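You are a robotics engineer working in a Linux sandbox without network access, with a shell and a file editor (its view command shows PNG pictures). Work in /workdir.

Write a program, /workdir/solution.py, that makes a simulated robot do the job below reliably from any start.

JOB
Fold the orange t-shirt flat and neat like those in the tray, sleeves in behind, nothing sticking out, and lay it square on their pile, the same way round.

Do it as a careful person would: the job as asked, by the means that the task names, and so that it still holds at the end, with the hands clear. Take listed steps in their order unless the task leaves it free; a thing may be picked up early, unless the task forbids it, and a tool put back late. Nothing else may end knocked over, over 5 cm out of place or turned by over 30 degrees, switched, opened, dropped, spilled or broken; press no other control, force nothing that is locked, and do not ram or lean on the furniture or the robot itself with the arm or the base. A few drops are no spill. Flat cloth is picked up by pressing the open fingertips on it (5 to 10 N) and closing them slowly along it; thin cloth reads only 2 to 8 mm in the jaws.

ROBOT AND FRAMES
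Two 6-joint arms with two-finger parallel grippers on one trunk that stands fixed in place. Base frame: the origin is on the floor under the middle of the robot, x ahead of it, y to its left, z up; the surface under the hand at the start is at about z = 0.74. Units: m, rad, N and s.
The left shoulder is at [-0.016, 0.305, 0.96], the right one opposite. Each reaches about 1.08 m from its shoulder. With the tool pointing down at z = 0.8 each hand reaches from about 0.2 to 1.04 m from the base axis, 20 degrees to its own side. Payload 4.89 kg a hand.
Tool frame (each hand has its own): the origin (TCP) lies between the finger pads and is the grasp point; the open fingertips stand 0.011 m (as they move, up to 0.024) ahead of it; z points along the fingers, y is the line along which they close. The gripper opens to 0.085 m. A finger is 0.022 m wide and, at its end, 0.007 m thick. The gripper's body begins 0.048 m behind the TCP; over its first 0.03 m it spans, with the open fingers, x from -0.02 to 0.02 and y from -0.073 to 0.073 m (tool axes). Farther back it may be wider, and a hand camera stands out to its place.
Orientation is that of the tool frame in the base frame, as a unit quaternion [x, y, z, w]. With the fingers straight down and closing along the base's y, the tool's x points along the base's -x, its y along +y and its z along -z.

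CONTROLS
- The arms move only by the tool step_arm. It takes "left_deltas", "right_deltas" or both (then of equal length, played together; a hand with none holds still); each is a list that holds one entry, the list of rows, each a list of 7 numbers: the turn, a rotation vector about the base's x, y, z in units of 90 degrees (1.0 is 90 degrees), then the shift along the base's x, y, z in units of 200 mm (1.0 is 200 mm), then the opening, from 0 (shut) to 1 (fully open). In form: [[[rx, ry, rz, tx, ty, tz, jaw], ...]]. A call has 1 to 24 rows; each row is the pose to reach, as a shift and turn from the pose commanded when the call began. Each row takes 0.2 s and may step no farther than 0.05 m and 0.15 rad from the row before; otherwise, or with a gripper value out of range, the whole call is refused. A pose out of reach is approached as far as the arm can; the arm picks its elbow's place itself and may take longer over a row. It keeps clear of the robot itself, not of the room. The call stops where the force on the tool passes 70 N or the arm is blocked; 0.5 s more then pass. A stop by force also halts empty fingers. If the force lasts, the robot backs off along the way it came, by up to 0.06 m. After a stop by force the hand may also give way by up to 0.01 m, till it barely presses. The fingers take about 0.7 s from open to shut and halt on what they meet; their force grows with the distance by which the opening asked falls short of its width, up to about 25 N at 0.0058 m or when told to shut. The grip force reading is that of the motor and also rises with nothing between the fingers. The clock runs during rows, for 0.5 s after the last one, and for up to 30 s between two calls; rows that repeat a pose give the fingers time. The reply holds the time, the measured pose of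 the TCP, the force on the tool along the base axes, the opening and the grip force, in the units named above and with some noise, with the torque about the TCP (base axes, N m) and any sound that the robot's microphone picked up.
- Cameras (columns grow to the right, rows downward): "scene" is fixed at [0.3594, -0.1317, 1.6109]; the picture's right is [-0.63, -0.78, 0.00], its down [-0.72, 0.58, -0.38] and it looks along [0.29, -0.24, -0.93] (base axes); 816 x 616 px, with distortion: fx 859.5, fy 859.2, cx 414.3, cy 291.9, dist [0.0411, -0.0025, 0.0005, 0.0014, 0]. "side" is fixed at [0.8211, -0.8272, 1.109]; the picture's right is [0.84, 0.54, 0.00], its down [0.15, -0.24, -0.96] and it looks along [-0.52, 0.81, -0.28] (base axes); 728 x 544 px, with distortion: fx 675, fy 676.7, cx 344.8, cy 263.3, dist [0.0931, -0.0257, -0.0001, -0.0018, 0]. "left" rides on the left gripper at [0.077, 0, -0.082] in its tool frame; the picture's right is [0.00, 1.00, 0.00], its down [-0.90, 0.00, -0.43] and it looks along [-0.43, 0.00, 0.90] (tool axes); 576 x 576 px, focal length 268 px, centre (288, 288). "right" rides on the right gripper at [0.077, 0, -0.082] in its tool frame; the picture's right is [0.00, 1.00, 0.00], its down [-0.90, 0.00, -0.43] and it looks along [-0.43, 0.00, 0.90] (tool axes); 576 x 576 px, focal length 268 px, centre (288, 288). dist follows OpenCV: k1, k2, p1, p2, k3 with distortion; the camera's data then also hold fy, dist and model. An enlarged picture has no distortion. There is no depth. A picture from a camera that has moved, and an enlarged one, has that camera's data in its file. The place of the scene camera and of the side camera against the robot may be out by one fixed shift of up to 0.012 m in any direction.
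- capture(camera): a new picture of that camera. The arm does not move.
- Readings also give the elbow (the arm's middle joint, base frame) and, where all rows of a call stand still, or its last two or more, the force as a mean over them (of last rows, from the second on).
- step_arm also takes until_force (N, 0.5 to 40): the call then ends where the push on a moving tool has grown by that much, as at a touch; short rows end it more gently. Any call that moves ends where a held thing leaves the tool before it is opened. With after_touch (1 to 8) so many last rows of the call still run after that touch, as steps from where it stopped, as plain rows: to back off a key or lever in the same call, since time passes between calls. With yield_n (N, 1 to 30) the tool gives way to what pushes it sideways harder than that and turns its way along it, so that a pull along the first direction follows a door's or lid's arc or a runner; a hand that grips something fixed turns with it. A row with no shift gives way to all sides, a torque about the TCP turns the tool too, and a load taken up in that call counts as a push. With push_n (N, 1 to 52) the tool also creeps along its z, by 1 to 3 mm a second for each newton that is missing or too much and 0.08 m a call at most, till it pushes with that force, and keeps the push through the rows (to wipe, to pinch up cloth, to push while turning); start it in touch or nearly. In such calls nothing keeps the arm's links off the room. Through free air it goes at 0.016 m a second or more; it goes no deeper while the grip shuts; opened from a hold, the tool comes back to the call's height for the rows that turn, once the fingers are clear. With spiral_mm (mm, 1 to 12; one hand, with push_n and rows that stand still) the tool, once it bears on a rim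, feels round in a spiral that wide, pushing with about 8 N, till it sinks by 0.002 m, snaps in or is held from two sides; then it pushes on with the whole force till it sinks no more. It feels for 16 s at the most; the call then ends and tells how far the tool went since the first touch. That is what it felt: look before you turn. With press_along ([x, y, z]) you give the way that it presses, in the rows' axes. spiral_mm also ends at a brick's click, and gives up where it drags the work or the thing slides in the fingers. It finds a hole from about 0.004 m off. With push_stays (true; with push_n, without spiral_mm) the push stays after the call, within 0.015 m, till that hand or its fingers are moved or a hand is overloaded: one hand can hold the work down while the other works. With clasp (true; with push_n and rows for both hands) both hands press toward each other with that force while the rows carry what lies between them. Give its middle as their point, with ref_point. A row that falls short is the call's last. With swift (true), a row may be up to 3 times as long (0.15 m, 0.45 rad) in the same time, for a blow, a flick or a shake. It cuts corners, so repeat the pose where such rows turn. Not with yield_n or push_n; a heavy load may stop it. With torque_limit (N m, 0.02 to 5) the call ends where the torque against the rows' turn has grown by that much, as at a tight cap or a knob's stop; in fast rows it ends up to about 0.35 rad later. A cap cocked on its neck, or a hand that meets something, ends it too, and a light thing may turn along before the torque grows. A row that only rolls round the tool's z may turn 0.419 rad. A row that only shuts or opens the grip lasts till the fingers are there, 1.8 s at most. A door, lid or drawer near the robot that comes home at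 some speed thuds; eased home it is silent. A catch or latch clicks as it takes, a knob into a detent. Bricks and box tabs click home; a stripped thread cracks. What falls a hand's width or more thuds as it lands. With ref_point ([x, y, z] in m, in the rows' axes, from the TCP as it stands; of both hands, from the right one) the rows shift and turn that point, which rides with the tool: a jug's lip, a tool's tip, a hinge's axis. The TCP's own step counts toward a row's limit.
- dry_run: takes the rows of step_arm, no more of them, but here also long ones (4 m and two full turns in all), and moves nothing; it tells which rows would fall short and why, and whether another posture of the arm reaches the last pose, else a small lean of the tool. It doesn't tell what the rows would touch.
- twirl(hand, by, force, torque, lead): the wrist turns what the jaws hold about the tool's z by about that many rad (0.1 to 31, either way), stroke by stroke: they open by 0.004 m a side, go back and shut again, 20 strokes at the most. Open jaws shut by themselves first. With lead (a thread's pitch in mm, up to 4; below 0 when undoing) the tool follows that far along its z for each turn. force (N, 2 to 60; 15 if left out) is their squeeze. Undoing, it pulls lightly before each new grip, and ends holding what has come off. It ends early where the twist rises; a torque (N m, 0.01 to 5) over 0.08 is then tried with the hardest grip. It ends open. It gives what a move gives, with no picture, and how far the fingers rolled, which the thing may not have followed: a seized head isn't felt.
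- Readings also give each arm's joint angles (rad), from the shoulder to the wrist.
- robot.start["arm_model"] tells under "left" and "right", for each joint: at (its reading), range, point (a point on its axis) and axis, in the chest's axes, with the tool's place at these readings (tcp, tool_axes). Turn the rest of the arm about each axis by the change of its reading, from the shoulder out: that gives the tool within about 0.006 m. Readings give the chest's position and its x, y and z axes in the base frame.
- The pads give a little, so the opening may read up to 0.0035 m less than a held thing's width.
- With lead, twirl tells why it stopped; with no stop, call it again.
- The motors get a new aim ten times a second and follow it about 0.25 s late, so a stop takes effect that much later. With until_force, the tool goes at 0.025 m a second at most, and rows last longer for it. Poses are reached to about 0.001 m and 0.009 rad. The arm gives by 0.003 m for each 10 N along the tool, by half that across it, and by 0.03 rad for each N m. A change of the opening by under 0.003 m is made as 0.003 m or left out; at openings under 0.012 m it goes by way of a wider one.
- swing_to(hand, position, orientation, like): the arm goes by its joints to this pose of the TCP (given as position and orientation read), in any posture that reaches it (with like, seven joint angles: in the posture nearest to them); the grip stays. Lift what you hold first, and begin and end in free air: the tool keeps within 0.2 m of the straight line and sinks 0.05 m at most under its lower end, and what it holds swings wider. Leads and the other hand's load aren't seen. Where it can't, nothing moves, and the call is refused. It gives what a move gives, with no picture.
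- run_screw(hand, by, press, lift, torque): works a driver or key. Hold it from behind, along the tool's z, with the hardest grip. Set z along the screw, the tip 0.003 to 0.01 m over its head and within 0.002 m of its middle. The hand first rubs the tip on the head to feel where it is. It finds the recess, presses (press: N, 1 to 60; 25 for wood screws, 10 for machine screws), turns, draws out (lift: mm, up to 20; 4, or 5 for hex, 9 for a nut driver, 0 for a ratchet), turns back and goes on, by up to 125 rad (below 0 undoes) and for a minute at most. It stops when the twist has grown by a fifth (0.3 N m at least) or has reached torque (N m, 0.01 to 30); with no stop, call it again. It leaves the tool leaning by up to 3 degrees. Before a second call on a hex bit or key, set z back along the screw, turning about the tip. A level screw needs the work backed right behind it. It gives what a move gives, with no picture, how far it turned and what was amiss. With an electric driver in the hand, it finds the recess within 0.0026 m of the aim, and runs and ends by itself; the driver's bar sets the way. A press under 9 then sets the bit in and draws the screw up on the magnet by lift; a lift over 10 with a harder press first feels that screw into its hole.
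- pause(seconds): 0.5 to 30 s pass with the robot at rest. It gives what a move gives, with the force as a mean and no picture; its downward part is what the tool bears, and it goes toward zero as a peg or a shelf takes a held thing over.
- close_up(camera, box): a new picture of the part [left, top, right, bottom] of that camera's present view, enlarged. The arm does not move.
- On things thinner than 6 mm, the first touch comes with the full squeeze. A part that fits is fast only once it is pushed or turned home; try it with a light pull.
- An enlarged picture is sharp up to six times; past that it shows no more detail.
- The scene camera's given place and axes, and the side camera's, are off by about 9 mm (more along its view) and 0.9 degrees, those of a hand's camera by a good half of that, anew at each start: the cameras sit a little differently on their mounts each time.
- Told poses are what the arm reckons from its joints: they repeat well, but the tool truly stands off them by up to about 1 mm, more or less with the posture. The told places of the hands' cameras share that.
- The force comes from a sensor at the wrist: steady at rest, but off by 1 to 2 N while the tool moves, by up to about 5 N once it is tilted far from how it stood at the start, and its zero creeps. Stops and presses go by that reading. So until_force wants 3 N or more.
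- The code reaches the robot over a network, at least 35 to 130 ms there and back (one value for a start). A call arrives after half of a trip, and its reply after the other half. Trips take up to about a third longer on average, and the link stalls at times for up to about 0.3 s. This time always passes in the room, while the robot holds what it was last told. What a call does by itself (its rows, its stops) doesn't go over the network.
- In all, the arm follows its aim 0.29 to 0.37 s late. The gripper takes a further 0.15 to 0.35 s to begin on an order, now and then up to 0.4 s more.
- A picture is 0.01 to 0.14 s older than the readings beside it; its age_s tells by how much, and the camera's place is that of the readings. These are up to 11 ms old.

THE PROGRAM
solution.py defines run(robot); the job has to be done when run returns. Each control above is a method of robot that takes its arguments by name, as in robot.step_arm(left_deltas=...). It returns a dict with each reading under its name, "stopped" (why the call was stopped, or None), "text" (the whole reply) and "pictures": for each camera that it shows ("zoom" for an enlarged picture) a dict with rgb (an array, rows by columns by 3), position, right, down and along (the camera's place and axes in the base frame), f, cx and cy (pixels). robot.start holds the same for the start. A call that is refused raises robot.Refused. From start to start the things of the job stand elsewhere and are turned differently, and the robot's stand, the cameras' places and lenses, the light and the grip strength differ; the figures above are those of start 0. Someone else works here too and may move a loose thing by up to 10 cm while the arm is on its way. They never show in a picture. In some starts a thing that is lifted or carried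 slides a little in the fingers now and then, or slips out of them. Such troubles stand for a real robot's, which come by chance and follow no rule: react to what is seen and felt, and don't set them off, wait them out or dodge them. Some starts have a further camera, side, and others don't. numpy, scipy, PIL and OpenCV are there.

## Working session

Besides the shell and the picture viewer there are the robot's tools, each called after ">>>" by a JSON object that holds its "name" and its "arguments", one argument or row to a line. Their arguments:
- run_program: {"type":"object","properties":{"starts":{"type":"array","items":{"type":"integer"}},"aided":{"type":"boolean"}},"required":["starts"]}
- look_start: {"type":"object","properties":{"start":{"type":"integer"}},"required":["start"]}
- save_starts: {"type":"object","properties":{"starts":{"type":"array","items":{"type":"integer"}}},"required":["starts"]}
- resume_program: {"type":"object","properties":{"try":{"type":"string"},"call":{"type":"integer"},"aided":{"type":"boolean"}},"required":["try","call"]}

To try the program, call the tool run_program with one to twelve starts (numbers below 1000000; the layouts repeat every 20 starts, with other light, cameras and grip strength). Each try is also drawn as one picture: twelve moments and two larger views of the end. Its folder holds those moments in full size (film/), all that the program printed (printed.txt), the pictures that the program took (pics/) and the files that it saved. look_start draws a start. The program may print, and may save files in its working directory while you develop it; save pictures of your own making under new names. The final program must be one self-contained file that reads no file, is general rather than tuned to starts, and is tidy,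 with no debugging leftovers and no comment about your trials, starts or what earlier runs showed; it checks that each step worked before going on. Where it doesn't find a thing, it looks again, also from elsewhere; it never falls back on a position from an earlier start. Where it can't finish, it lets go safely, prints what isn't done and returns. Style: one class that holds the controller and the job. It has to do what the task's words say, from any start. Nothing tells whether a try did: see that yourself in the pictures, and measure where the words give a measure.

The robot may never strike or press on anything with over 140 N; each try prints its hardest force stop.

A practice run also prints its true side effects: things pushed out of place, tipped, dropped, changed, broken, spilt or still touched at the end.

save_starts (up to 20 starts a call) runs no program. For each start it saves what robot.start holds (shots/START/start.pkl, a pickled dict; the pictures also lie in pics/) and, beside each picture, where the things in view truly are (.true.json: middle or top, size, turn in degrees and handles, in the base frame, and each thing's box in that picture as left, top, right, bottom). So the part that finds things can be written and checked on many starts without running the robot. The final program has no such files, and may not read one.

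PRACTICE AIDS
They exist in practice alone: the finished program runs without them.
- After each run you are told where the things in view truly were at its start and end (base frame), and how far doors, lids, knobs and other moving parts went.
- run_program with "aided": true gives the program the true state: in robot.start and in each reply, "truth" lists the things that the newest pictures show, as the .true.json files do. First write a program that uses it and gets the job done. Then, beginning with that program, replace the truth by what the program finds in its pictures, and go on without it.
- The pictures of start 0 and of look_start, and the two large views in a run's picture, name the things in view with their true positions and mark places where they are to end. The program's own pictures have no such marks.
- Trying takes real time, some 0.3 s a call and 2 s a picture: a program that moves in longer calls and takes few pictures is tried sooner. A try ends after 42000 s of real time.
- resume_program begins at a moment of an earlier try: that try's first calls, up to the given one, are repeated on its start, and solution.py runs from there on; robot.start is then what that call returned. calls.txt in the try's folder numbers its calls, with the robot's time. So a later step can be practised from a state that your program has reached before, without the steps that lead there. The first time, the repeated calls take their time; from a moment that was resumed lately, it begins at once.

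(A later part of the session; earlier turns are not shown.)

View /workdir/view/a.png

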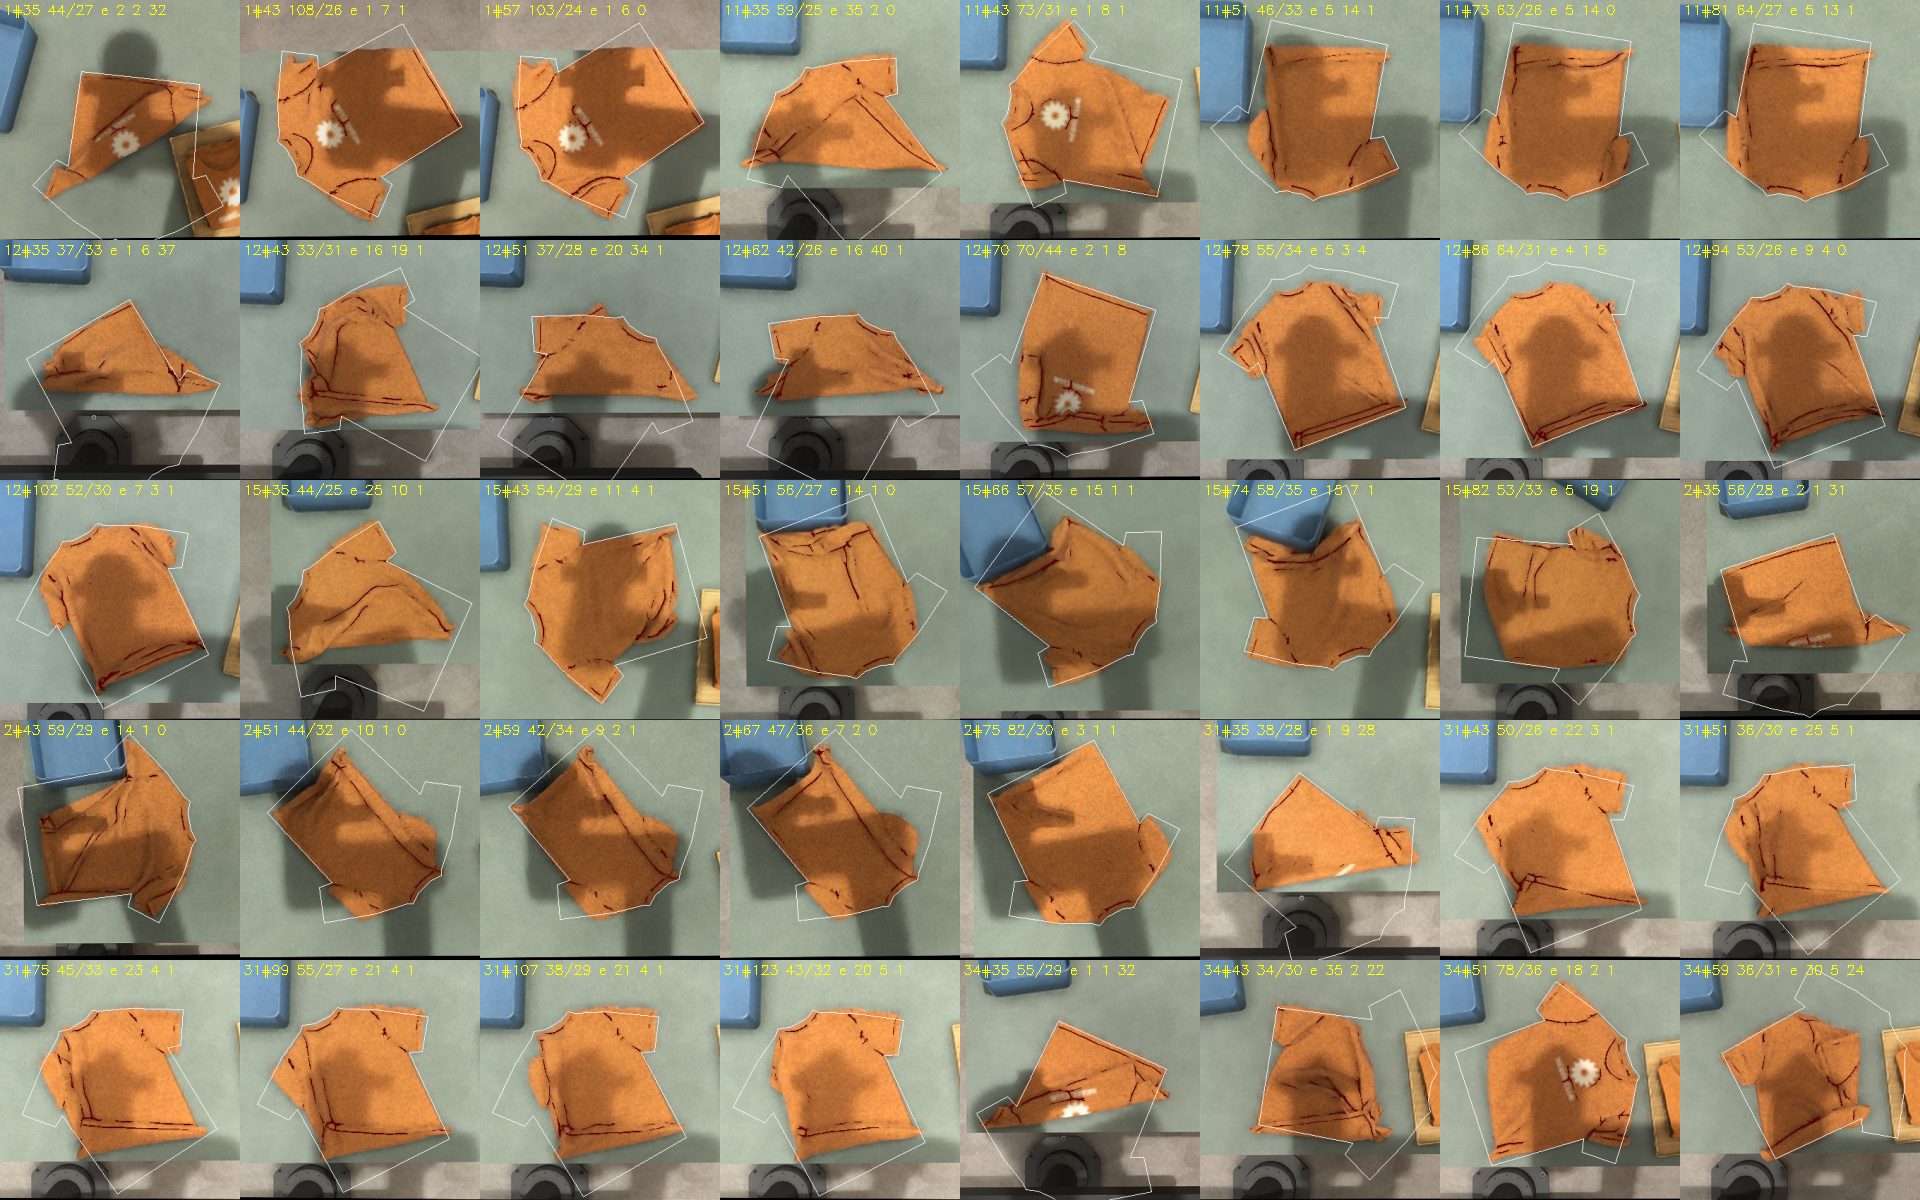

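View /workdir/view/b.png

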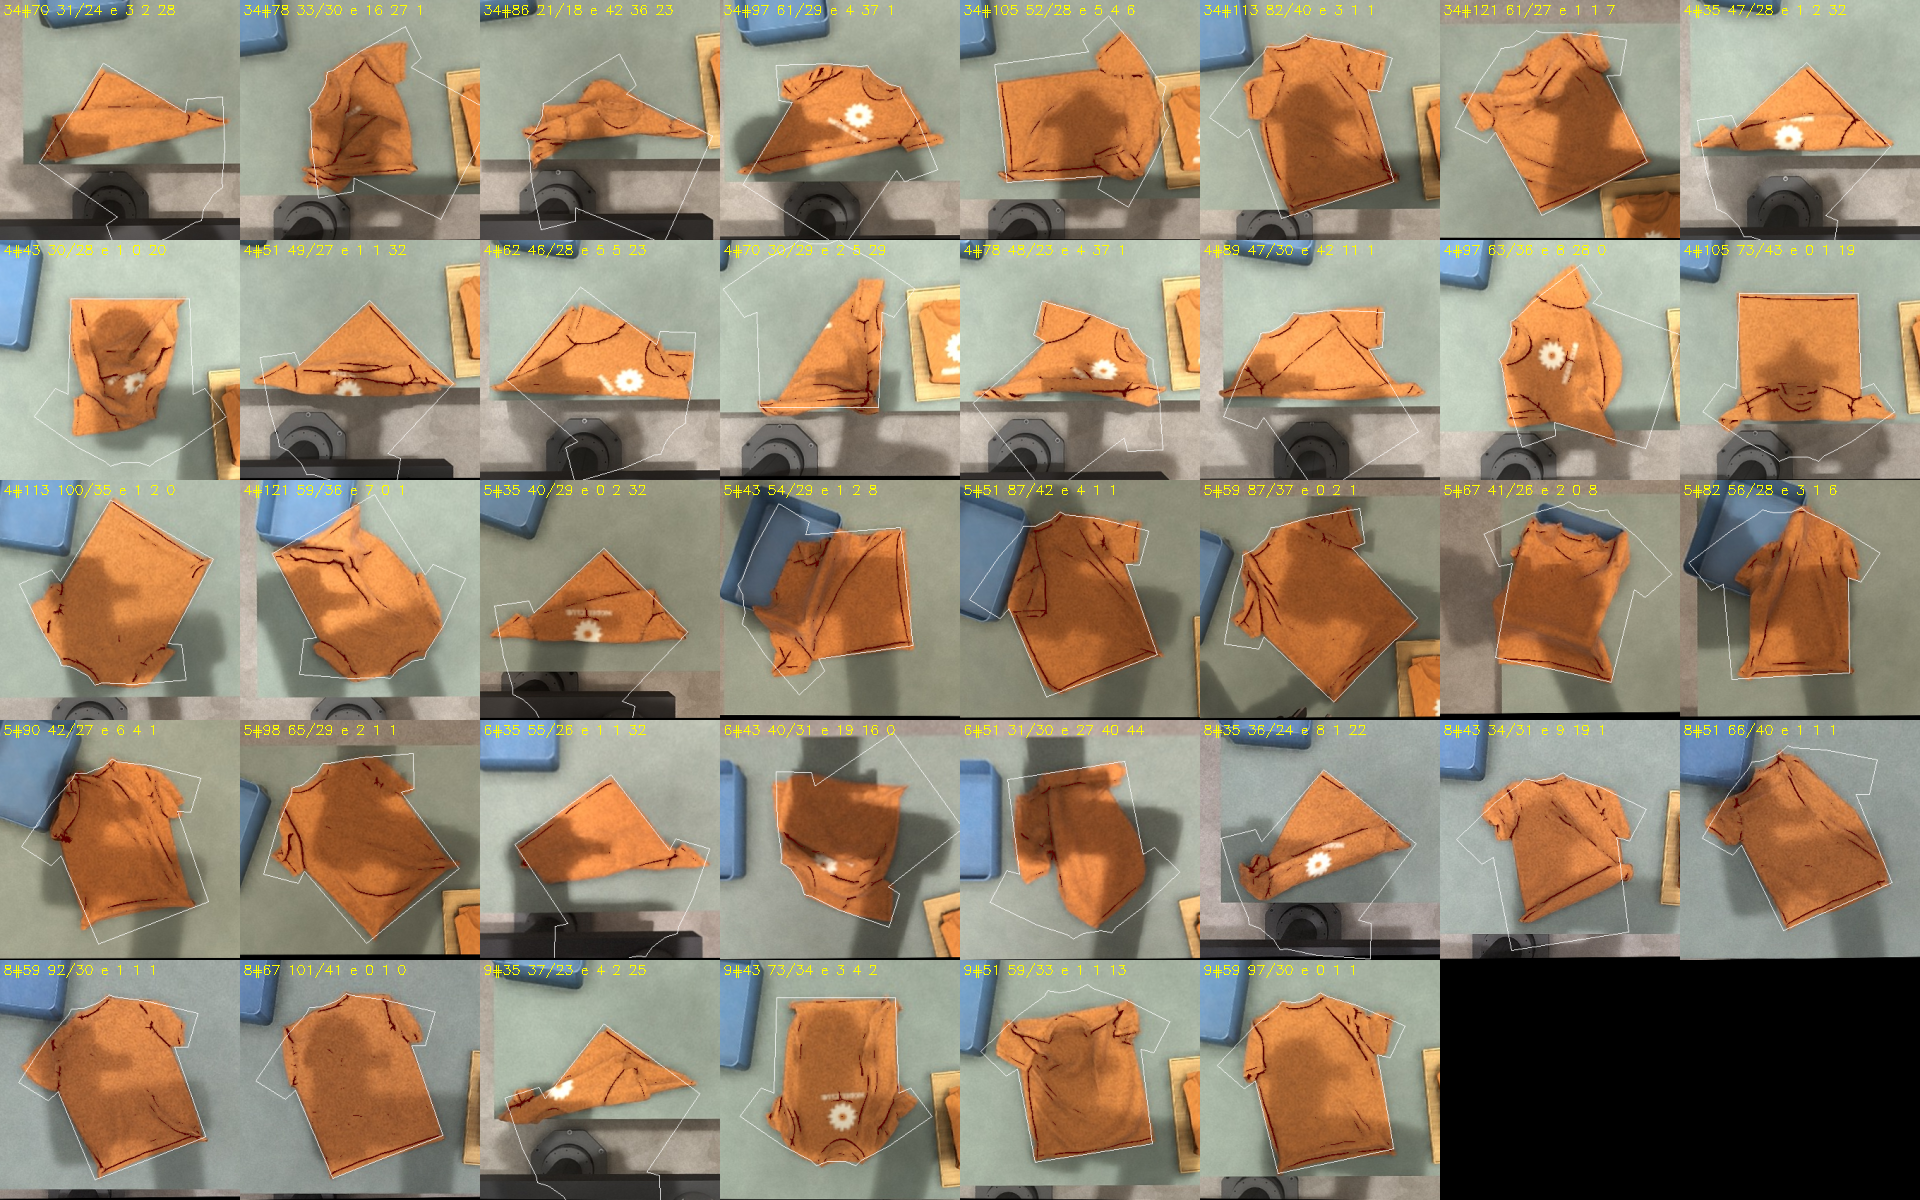

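```bash
cd /workdir; wc -l src/* dev/*.py; cat src/a_head.py
```

```text
   122 src/a_head.py
   181 src/b_motion.py
   200 src/c_vision.py
   212 src/d_spread.py
   160 src/e_fold.py
   140 src/x_base.py
    27 src/x_exp.py
    94 src/z_dev.py
    12 dev/allmaps.py
    87 dev/base.py
    85 dev/base2.py
    50 dev/cal.py
    39 dev/chain.py
    12 dev/dry.py
    21 dev/e1.py
    40 dev/e1b.py
    51 dev/e2.py
    10 dev/e3.py
    28 dev/fake.py
    82 dev/fit.py
    12 dev/fr.py
    24 dev/geo.py
    14 dev/lay.py
     7 dev/maps.py
    13 dev/mont.py
    41 dev/off.py
    14 dev/seq.py
     6 dev/show.py
   100 dev/sim.py
     2 dev/sol_names.py
     8 dev/t1.py
    15 dev/t2.py
    11 dev/t3.py
    27 dev/t4.py
    35 dev/t5.py
    15 dev/t6.py
    15 dev/tags.py
    34 dev/x017.py
    26 dev/x018.py
    52 dev/x020.py
    27 dev/x021.py
  2151 total
"""Spread a crumpled t-shirt, fold it, and lay it on the pile in the tray.

The right hand's camera does the looking.  Its pictures are warped onto a map of the table, on
which the shirt's outline is measured.  The shirt is opened by hanging it from its tips and laying
it out again until it lies flat and face down.  Its sides are then folded in, its collar is brought
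down to the hem, and the packet is laid on the pile.
"""
import itertools

import cv2
import numpy as np
from scipy.optimize import least_squares, minimize
from scipy.spatial.transform import Rotation

HANDS = ("left", "right")
INWARD = {"left": -1.0, "right": 1.0}
DOWN = Rotation.from_quat([0, 1, 0, 0])

# The arms (m).
UPPER_ARM, FOREARM, STRETCHED = 0.425, 0.392, 0.80
SIDE_STEP, WRIST, HAND = 0.134, 0.100, 0.266     # sideways offset, wrist link, wrist to fingertip
FINGERTIP = 0.024                                # shut fingertips ahead of the TCP
TOO_NEAR = 0.33                                  # least distance of a hand from its arm's base axis
TWIST = 2.85                                     # how far a hand may turn against its arm (rad)

# The map: rows run from far to near, columns from left to right.
CELL, FAR, LEFT, MAP_SIZE = 0.002, 1.35, 0.40, (850, 630)

# Half of the flat shirt, as (along from the hem, across from the middle).
LENGTH, HALF_WIDTH = 0.47, 0.175
SHOULDER = (0.425, HALF_WIDTH)
CUFF = (0.355, 0.28)
BODY = [(0, HALF_WIDTH), SHOULDER, (LENGTH, 0.06), (LENGTH - 0.012, 0.03)]
SLEEVE = [(0.29, HALF_WIDTH), (0.265, 0.235), CUFF, SHOULDER]
SLEEVE_SWEEP = [(0.22, HALF_WIDTH), (0.22, 0.24), (0.33, 0.30), (0.44, 0.30), (0.52, 0.22), (0.50, 0.15)]


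def heading(angle):
    return np.stack([np.cos(angle), np.sin(angle)], -1)


def bearing(vector):
    return np.arctan2(vector[..., 1], vector[..., 0])


def wrap(angle, period=2 * np.pi):
    return (angle + period / 2) % period - period / 2


def length_of(vector):
    return np.linalg.norm(vector, axis=-1)


def placed(frame, points):
    """Points given as (along, across) in a frame (x, y, angle), as points on the table."""
    points = np.asarray(points, float)
    return frame[:2] + points[..., :1] * heading(frame[2]) + points[..., 1:] * heading(frame[2] + np.pi / 2)


def within(frame, points):
    """The reverse of placed."""
    return (np.asarray(points) - frame[:2]) @ np.stack([heading(frame[2]), heading(frame[2] + np.pi / 2)], -1)


def mirrored(half):
    return np.array(list(half) + [(u, -v) for u, v in reversed(half)])


def cells(points):
    """Map coordinates (column, row) of points on the table."""
    return (np.array([LEFT, FAR]) - np.asarray(points)[..., ::-1]) / CELL


def points_of(mask):
    return np.column_stack([FAR - rows * CELL, LEFT - columns * CELL])


def drawn(*polygons):
    mask = np.zeros(MAP_SIZE[::-1], np.uint8)
    for polygon in polygons:
        cv2.fillPoly(mask, [np.round(cells(polygon) * 8).astype(np.int32)], 1, shift=3)
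    return mask > 0


def sampled(layer, points):
    index = np.clip(np.round(cells(points)).astype(int), 0, np.array(MAP_SIZE) - 1)
    return layer[index[..., 1], index[..., 0]]


def morphed(mask, operation, radius):
    size = 2 * max(1, round(radius / CELL)) + 1
    disc = cv2.getStructuringElement(cv2.MORPH_ELLIPSE, (size, size))
    return cv2.morphologyEx(mask.astype(np.uint8), operation, disc) > 0


def largest(mask):
    """The largest patch of a mask, with its holes filled."""
    outlines, _ = cv2.findContours(mask.astype(np.uint8), cv2.RETR_EXTERNAL, cv2.CHAIN_APPROX_SIMPLE)
    patch = np.zeros(mask.shape, np.uint8)
    if outlines:
        cv2.drawContours(patch, [max(outlines, key=cv2.contourArea)], -1, 1, cv2.FILLED)
    return patch > 0


def hull(mask):
    filled = np.zeros(mask.shape, np.uint8)
    if mask.any():
        cv2.fillConvexPoly(filled, cv2.convexHull(cv2.findNonZero(mask.astype(np.uint8))), 1)
    return filled > 0


def depth_in(mask):
    """Each cell's distance from the rim of a mask, negative outside."""
    inside, outside = (cv2.distanceTransform(m.astype(np.uint8), cv2.DIST_L2, 5) for m in (mask, ~mask))
    return np.clip((inside - outside) * CELL, -1, 1)


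def area(mask):
    return np.count_nonzero(mask) * CELL ** 2
```

```bash
cd /workdir; cat src/b_motion.py
```

```text
class ShirtFolder:
    """A step that goes wrong raises RuntimeError; the job then goes on from a new look."""

    def __init__(self, robot):
        self.robot = robot
        self.reading = start = robot.start
        self.table = 0.74
        self.shoulder = {hand: np.add(start["chest position"], start["arm_model"][hand]["point"][0]) for hand in HANDS}
        self.sent = {hand: self.measured(hand) for hand in HANDS}
        self.at = {hand: dict(xy=position[:2], h=position[2] - FINGERTIP - self.table, jaw=1.0, lean=np.zeros(2),
                              yaw=(turn * DOWN.inv()).as_euler("zyx")[0])
                   for hand, (position, turn) in self.sent.items()}
        self.middle = (self.at["left"]["xy"] + self.at["right"]["xy"]) / 2 + (0.15, -0.1)
        self.mount = np.zeros(6)     # correction of the right camera's turn and place
        self.tint = None             # the table's colour
        self.top = self.edge = self.room = self.tray = None
        self.pile_top = 0.04

    # ------------------------------------------------------------------ the arms

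    def measured(self, hand):
        return np.array(self.reading[hand + "_position"]), Rotation.from_quat(self.reading[hand + "_orientation"])

    def reach(self, hand, xy, h):
        """The arm's bearing, and the outward tilt that the hand needs (below 0: has to spare)."""
        away = np.asarray(xy) - self.shoulder[hand][:2]
        distance = np.maximum(length_of(away), SIDE_STEP + 0.01)
        out, up = np.sqrt(distance ** 2 - SIDE_STEP ** 2), self.table + h - self.shoulder[hand][2]
        span, hand_span = np.hypot(out, up), np.hypot(WRIST, HAND)
        cosine = (span ** 2 + hand_span ** 2 - STRETCHED ** 2) / (2 * span * hand_span)
        tilt = np.arctan2(out, -up) - np.arccos(np.clip(cosine, -1, 1)) - np.arctan2(WRIST, HAND)
        return bearing(away) - INWARD[hand] * np.arcsin(SIDE_STEP / distance), tilt

    def strain(self, hand, xy, h):
        """By how many metres a place is too far from an arm or too near it (below 0: within reach)."""
        distance = length_of(np.asarray(xy) - self.shoulder[hand][:2])
        span = np.hypot(distance, self.table + h - self.shoulder[hand][2])
        return np.maximum(span - 1.06, TOO_NEAR - distance)

    def tool_pose(self, hand, spot):
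        """The TCP's pose for a spot: fingertips at xy and h over the table, the wrist leaning along lean."""
        pan, tilt = self.reach(hand, spot["xy"], spot["h"])
        outward = spot["lean"] @ heading(pan)
        least = min(0.0, (0.31 - length_of(spot["xy"] - self.shoulder[hand][:2])) / HAND)
        lean = spot["lean"] + heading(pan) * (min(max(outward, least), -tilt - 0.2 * length_of(spot["lean"])) - outward)
        yaw = np.clip(spot["yaw"], pan - TWIST, pan + TWIST)
        turn = Rotation.from_rotvec([-lean[1], lean[0], 0]) * Rotation.from_euler("z", yaw) * DOWN
        return np.append(spot["xy"], self.table + spot["h"]) - turn.apply([0, 0, FINGERTIP]), turn

    def balls(self, hand, spot):
        """The arm at a spot as a chain of balls: rows of x, y, z and radius."""
        position, turn = self.tool_pose(hand, spot)
        along = turn.apply([0, 0, 1])
        tip, wrist = position + FINGERTIP * along, position - (HAND - FINGERTIP) * along
        out = np.append(heading(self.reach(hand, wrist[:2], 0)[0]), 0)
        side = np.cross([0, 0, 1], out)
        link = np.cross(side, along)
        knee = wrist + WRIST * link / np.linalg.norm(link)
        offset = INWARD[hand] * SIDE_STEP * side
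        arm = knee - offset - self.shoulder[hand]
        span = min(np.linalg.norm(arm), UPPER_ARM + FOREARM)
        rise = np.arctan2(arm[2], arm @ out) + np.arccos(
            np.clip((span ** 2 + UPPER_ARM ** 2 - FOREARM ** 2) / (2 * span * UPPER_ARM), -1, 1))
        elbow = self.shoulder[hand] + UPPER_ARM * (np.cos(rise) * out + [0, 0, np.sin(rise)])
        camera = position + turn.apply([0.08, 0, -0.09])
        links = [(self.shoulder[hand] + offset, elbow + offset, 0.065), (elbow, knee - offset, 0.055),
                 (knee - offset, knee, 0.05), (knee, wrist, 0.05), (wrist, tip - 0.07 * along, 0.055),
                 (tip, position, 0.03), (camera, camera, 0.035)]
        return np.vstack([np.column_stack([np.linspace(a, b, 7), np.full(7, radius)]) for a, b, radius in links])

    def clearance(self, spots):
        left, right = (self.balls(hand, spots[hand]) for hand in HANDS)
        return np.min(length_of(left[:, None, :3] - right[:, :3]) - left[:, None, 3] - right[:, 3])

    def play(self, rows, **options):
        """Send rows of (position, turn, jaw) for one hand or both."""
        for first in range(0, len(next(iter(rows.values()))), 24):
            part = {hand: poses[first:first + 24] for hand, poses in rows.items()}
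            deltas = {hand + "_deltas": [[[*((turn * self.sent[hand][1].inv()).as_rotvec() / (np.pi / 2)).tolist(),
                                           *((position - self.sent[hand][0]) / 0.2).tolist(), float(jaw)]
                                          for position, turn, jaw in poses]] for hand, poses in part.items()}
            self.reading = self.robot.step_arm(**deltas, **options)
            for hand, poses in part.items():
                position, turn, self.at[hand]["jaw"] = poses[-1]
                miss = np.linalg.norm(position - self.measured(hand)[0])
                off_course = self.reading["stopped"] or "push_n" in options or miss > 0.008
                self.sent[hand] = self.measured(hand) if off_course or not options else (position, turn)
                if off_course:
                    tip = self.sent[hand][0] + self.sent[hand][1].apply([0, 0, FINGERTIP])
                    self.at[hand].update(xy=tip[:2], h=tip[2] - self.table)
            if self.reading["stopped"]:
                break
        return self.reading["stopped"]

    def move(self, paths, **options):
        """Follow waypoints.  Each names what changes, and may give a speed and a least number of rows."""
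        rows = {hand: [] for hand in paths}
        pose = {hand: self.sent[hand] for hand in paths}
        for waypoints in zip(*paths.values()):
            speed, least = waypoints[0].get("speed", 0.5), waypoints[0].get("rows", 1)
            step, twist = 0.2 * speed, np.clip(0.7 * speed, 0.135, 0.4)
            if step > 0.049:
                options["swift"] = True
            else:
                twist = 0.135
            lines = {}
            for hand, waypoint in zip(paths, waypoints):
                old = self.at[hand]
                self.at[hand] = new = {key: np.asarray(waypoint.get(key, old[key]), float) for key in old}
                spots = [{key: old[key] + s * (new[key] - old[key]) for key in old} for s in np.linspace(0, 1, 17)]
                lines[hand] = [(*pose[hand], old["jaw"])] + [(*self.tool_pose(hand, s), s["jaw"]) for s in spots[1:]]
                pose[hand] = lines[hand][-1][:2]
            effort = np.max([[max(np.linalg.norm(b[0] - a[0]) / step, (b[1] * a[1].inv()).magnitude() / twist, 1e-3)
                              for a, b in zip(line, line[1:])] for line in lines.values()], axis=0)
            effort = np.append(0, np.cumsum(effort))
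            count = max(least, int(np.ceil(effort[-1])))
            for s in np.interp(np.arange(1, count + 1) / count * effort[-1], effort, np.arange(17)):
                i = min(int(s), 15)
                for hand, line in lines.items():
                    (p, r, j), (q, t, k) = line[i:i + 2]
                    rows[hand].append((p + (s - i) * (q - p), (t * r.inv()) ** (s - i) * r, np.clip(j + (s - i) * (k - j), 0, 1)))
        stopped = self.play(rows, **options)
        if stopped and "until_force" not in options:
            raise RuntimeError("a move was stopped: " + stopped)
        return stopped

    def grip(self, hand, xy, closing, turn_to=0.0):
        """The spot for a pinch that closes along an angle, in a posture that can then turn on by turn_to."""
        pan, tilt = self.reach(hand, xy, 0.0)
        yaw = pan if tilt > 0.04 else closing - np.pi / 2
        yaw = pan + wrap(yaw - pan + turn_to / 2, np.pi) - turn_to / 2
        return dict(xy=np.asarray(xy), h=0.0, yaw=yaw, jaw=0.55, lean=np.zeros(2))

    def pinch(self, spots, slide=(0.0, 0.0)):
        """Press the open fingertips on the cloth, close them, and check that they hold it."""
        self.move({hand: [dict(h=max(self.at[hand]["h"], 0.14)), dict(spot, h=0.14)] for hand, spot in spots.items()})
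        self.hovering(spots)
        self.move({hand: [dict(h=spot["h"] + 0.04, speed=0.24), dict(h=spot["h"] + self.low_edge(hand, spot), speed=0.12)]
                   for hand, spot in spots.items()})
        shares = [0, 0, 0, 0.2, 0.4, 0.6, 0.8, 1, 1]
        for _ in range(3):
            rows = {hand: [(self.sent[hand][0] + np.append(np.multiply(slide, share) + 0.0012 * (i % 2) * heading(spot["yaw"]), 0),
                            self.sent[hand][1], spot["jaw"] * (1 - share) if len(shares) > 2 else 0.0)
                           for i, share in enumerate(shares)] for hand, spot in spots.items()}
            if not self.play(rows, push_n=7, press_along=[0, 0, -1]):
                break
            shares = [0, 0]
        self.check_hold(spots)

    def hovering(self, spots):
        pass

    def low_edge(self, hand, spot):
        """The height at which the edges of leaning fingertips are just clear of the cloth."""
        return 0.003 + 0.011 * np.hypot(*self.tool_pose(hand, spot)[1].apply([0, 0, 1])[:2])

    def check_hold(self, hands):
        for hand in hands:
            if self.reading[hand + "_width"] < 0.001:
                raise RuntimeError("the %s hand holds no cloth" % hand)

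    def release(self, hands, rise=0.12):
        """Waypoints that open the hands where they stand and lift them off the cloth."""
        return {hand: [dict(jaw=0.5, h=hands[hand] + 0.004, rows=3, speed=0.2), dict(h=hands[hand] + 0.008, rows=2, speed=0.2),
                       dict(h=hands[hand] + rise, speed=0.24)] for hand in hands}

    def park(self):
        """Take the left hand out of the right one's way."""
        self.move({"left": [dict(h=max(self.at["left"]["h"], 0.2)),
                            dict(xy=self.shoulder["left"][:2] + (0.42, 0.0), h=0.4, yaw=-0.3, jaw=1, lean=(0, 0), speed=0.7)]})

    def feel_table(self, xy):
        self.move({"right": [dict(xy=xy, h=0.15, yaw=0, jaw=0, lean=(0, 0)), dict(h=0.03, speed=0.24)]})
        if not self.move({"right": [dict(h=-0.03, speed=0.02)]}, until_force=4):
            raise RuntimeError("the table was not felt")
        rise = self.at["right"]["h"]
        self.table += rise
        for hand in HANDS:
            self.at[hand]["h"] = self.at[hand]["h"] - rise
        self.move({"right": [dict(h=0.15, speed=0.24)]})
```

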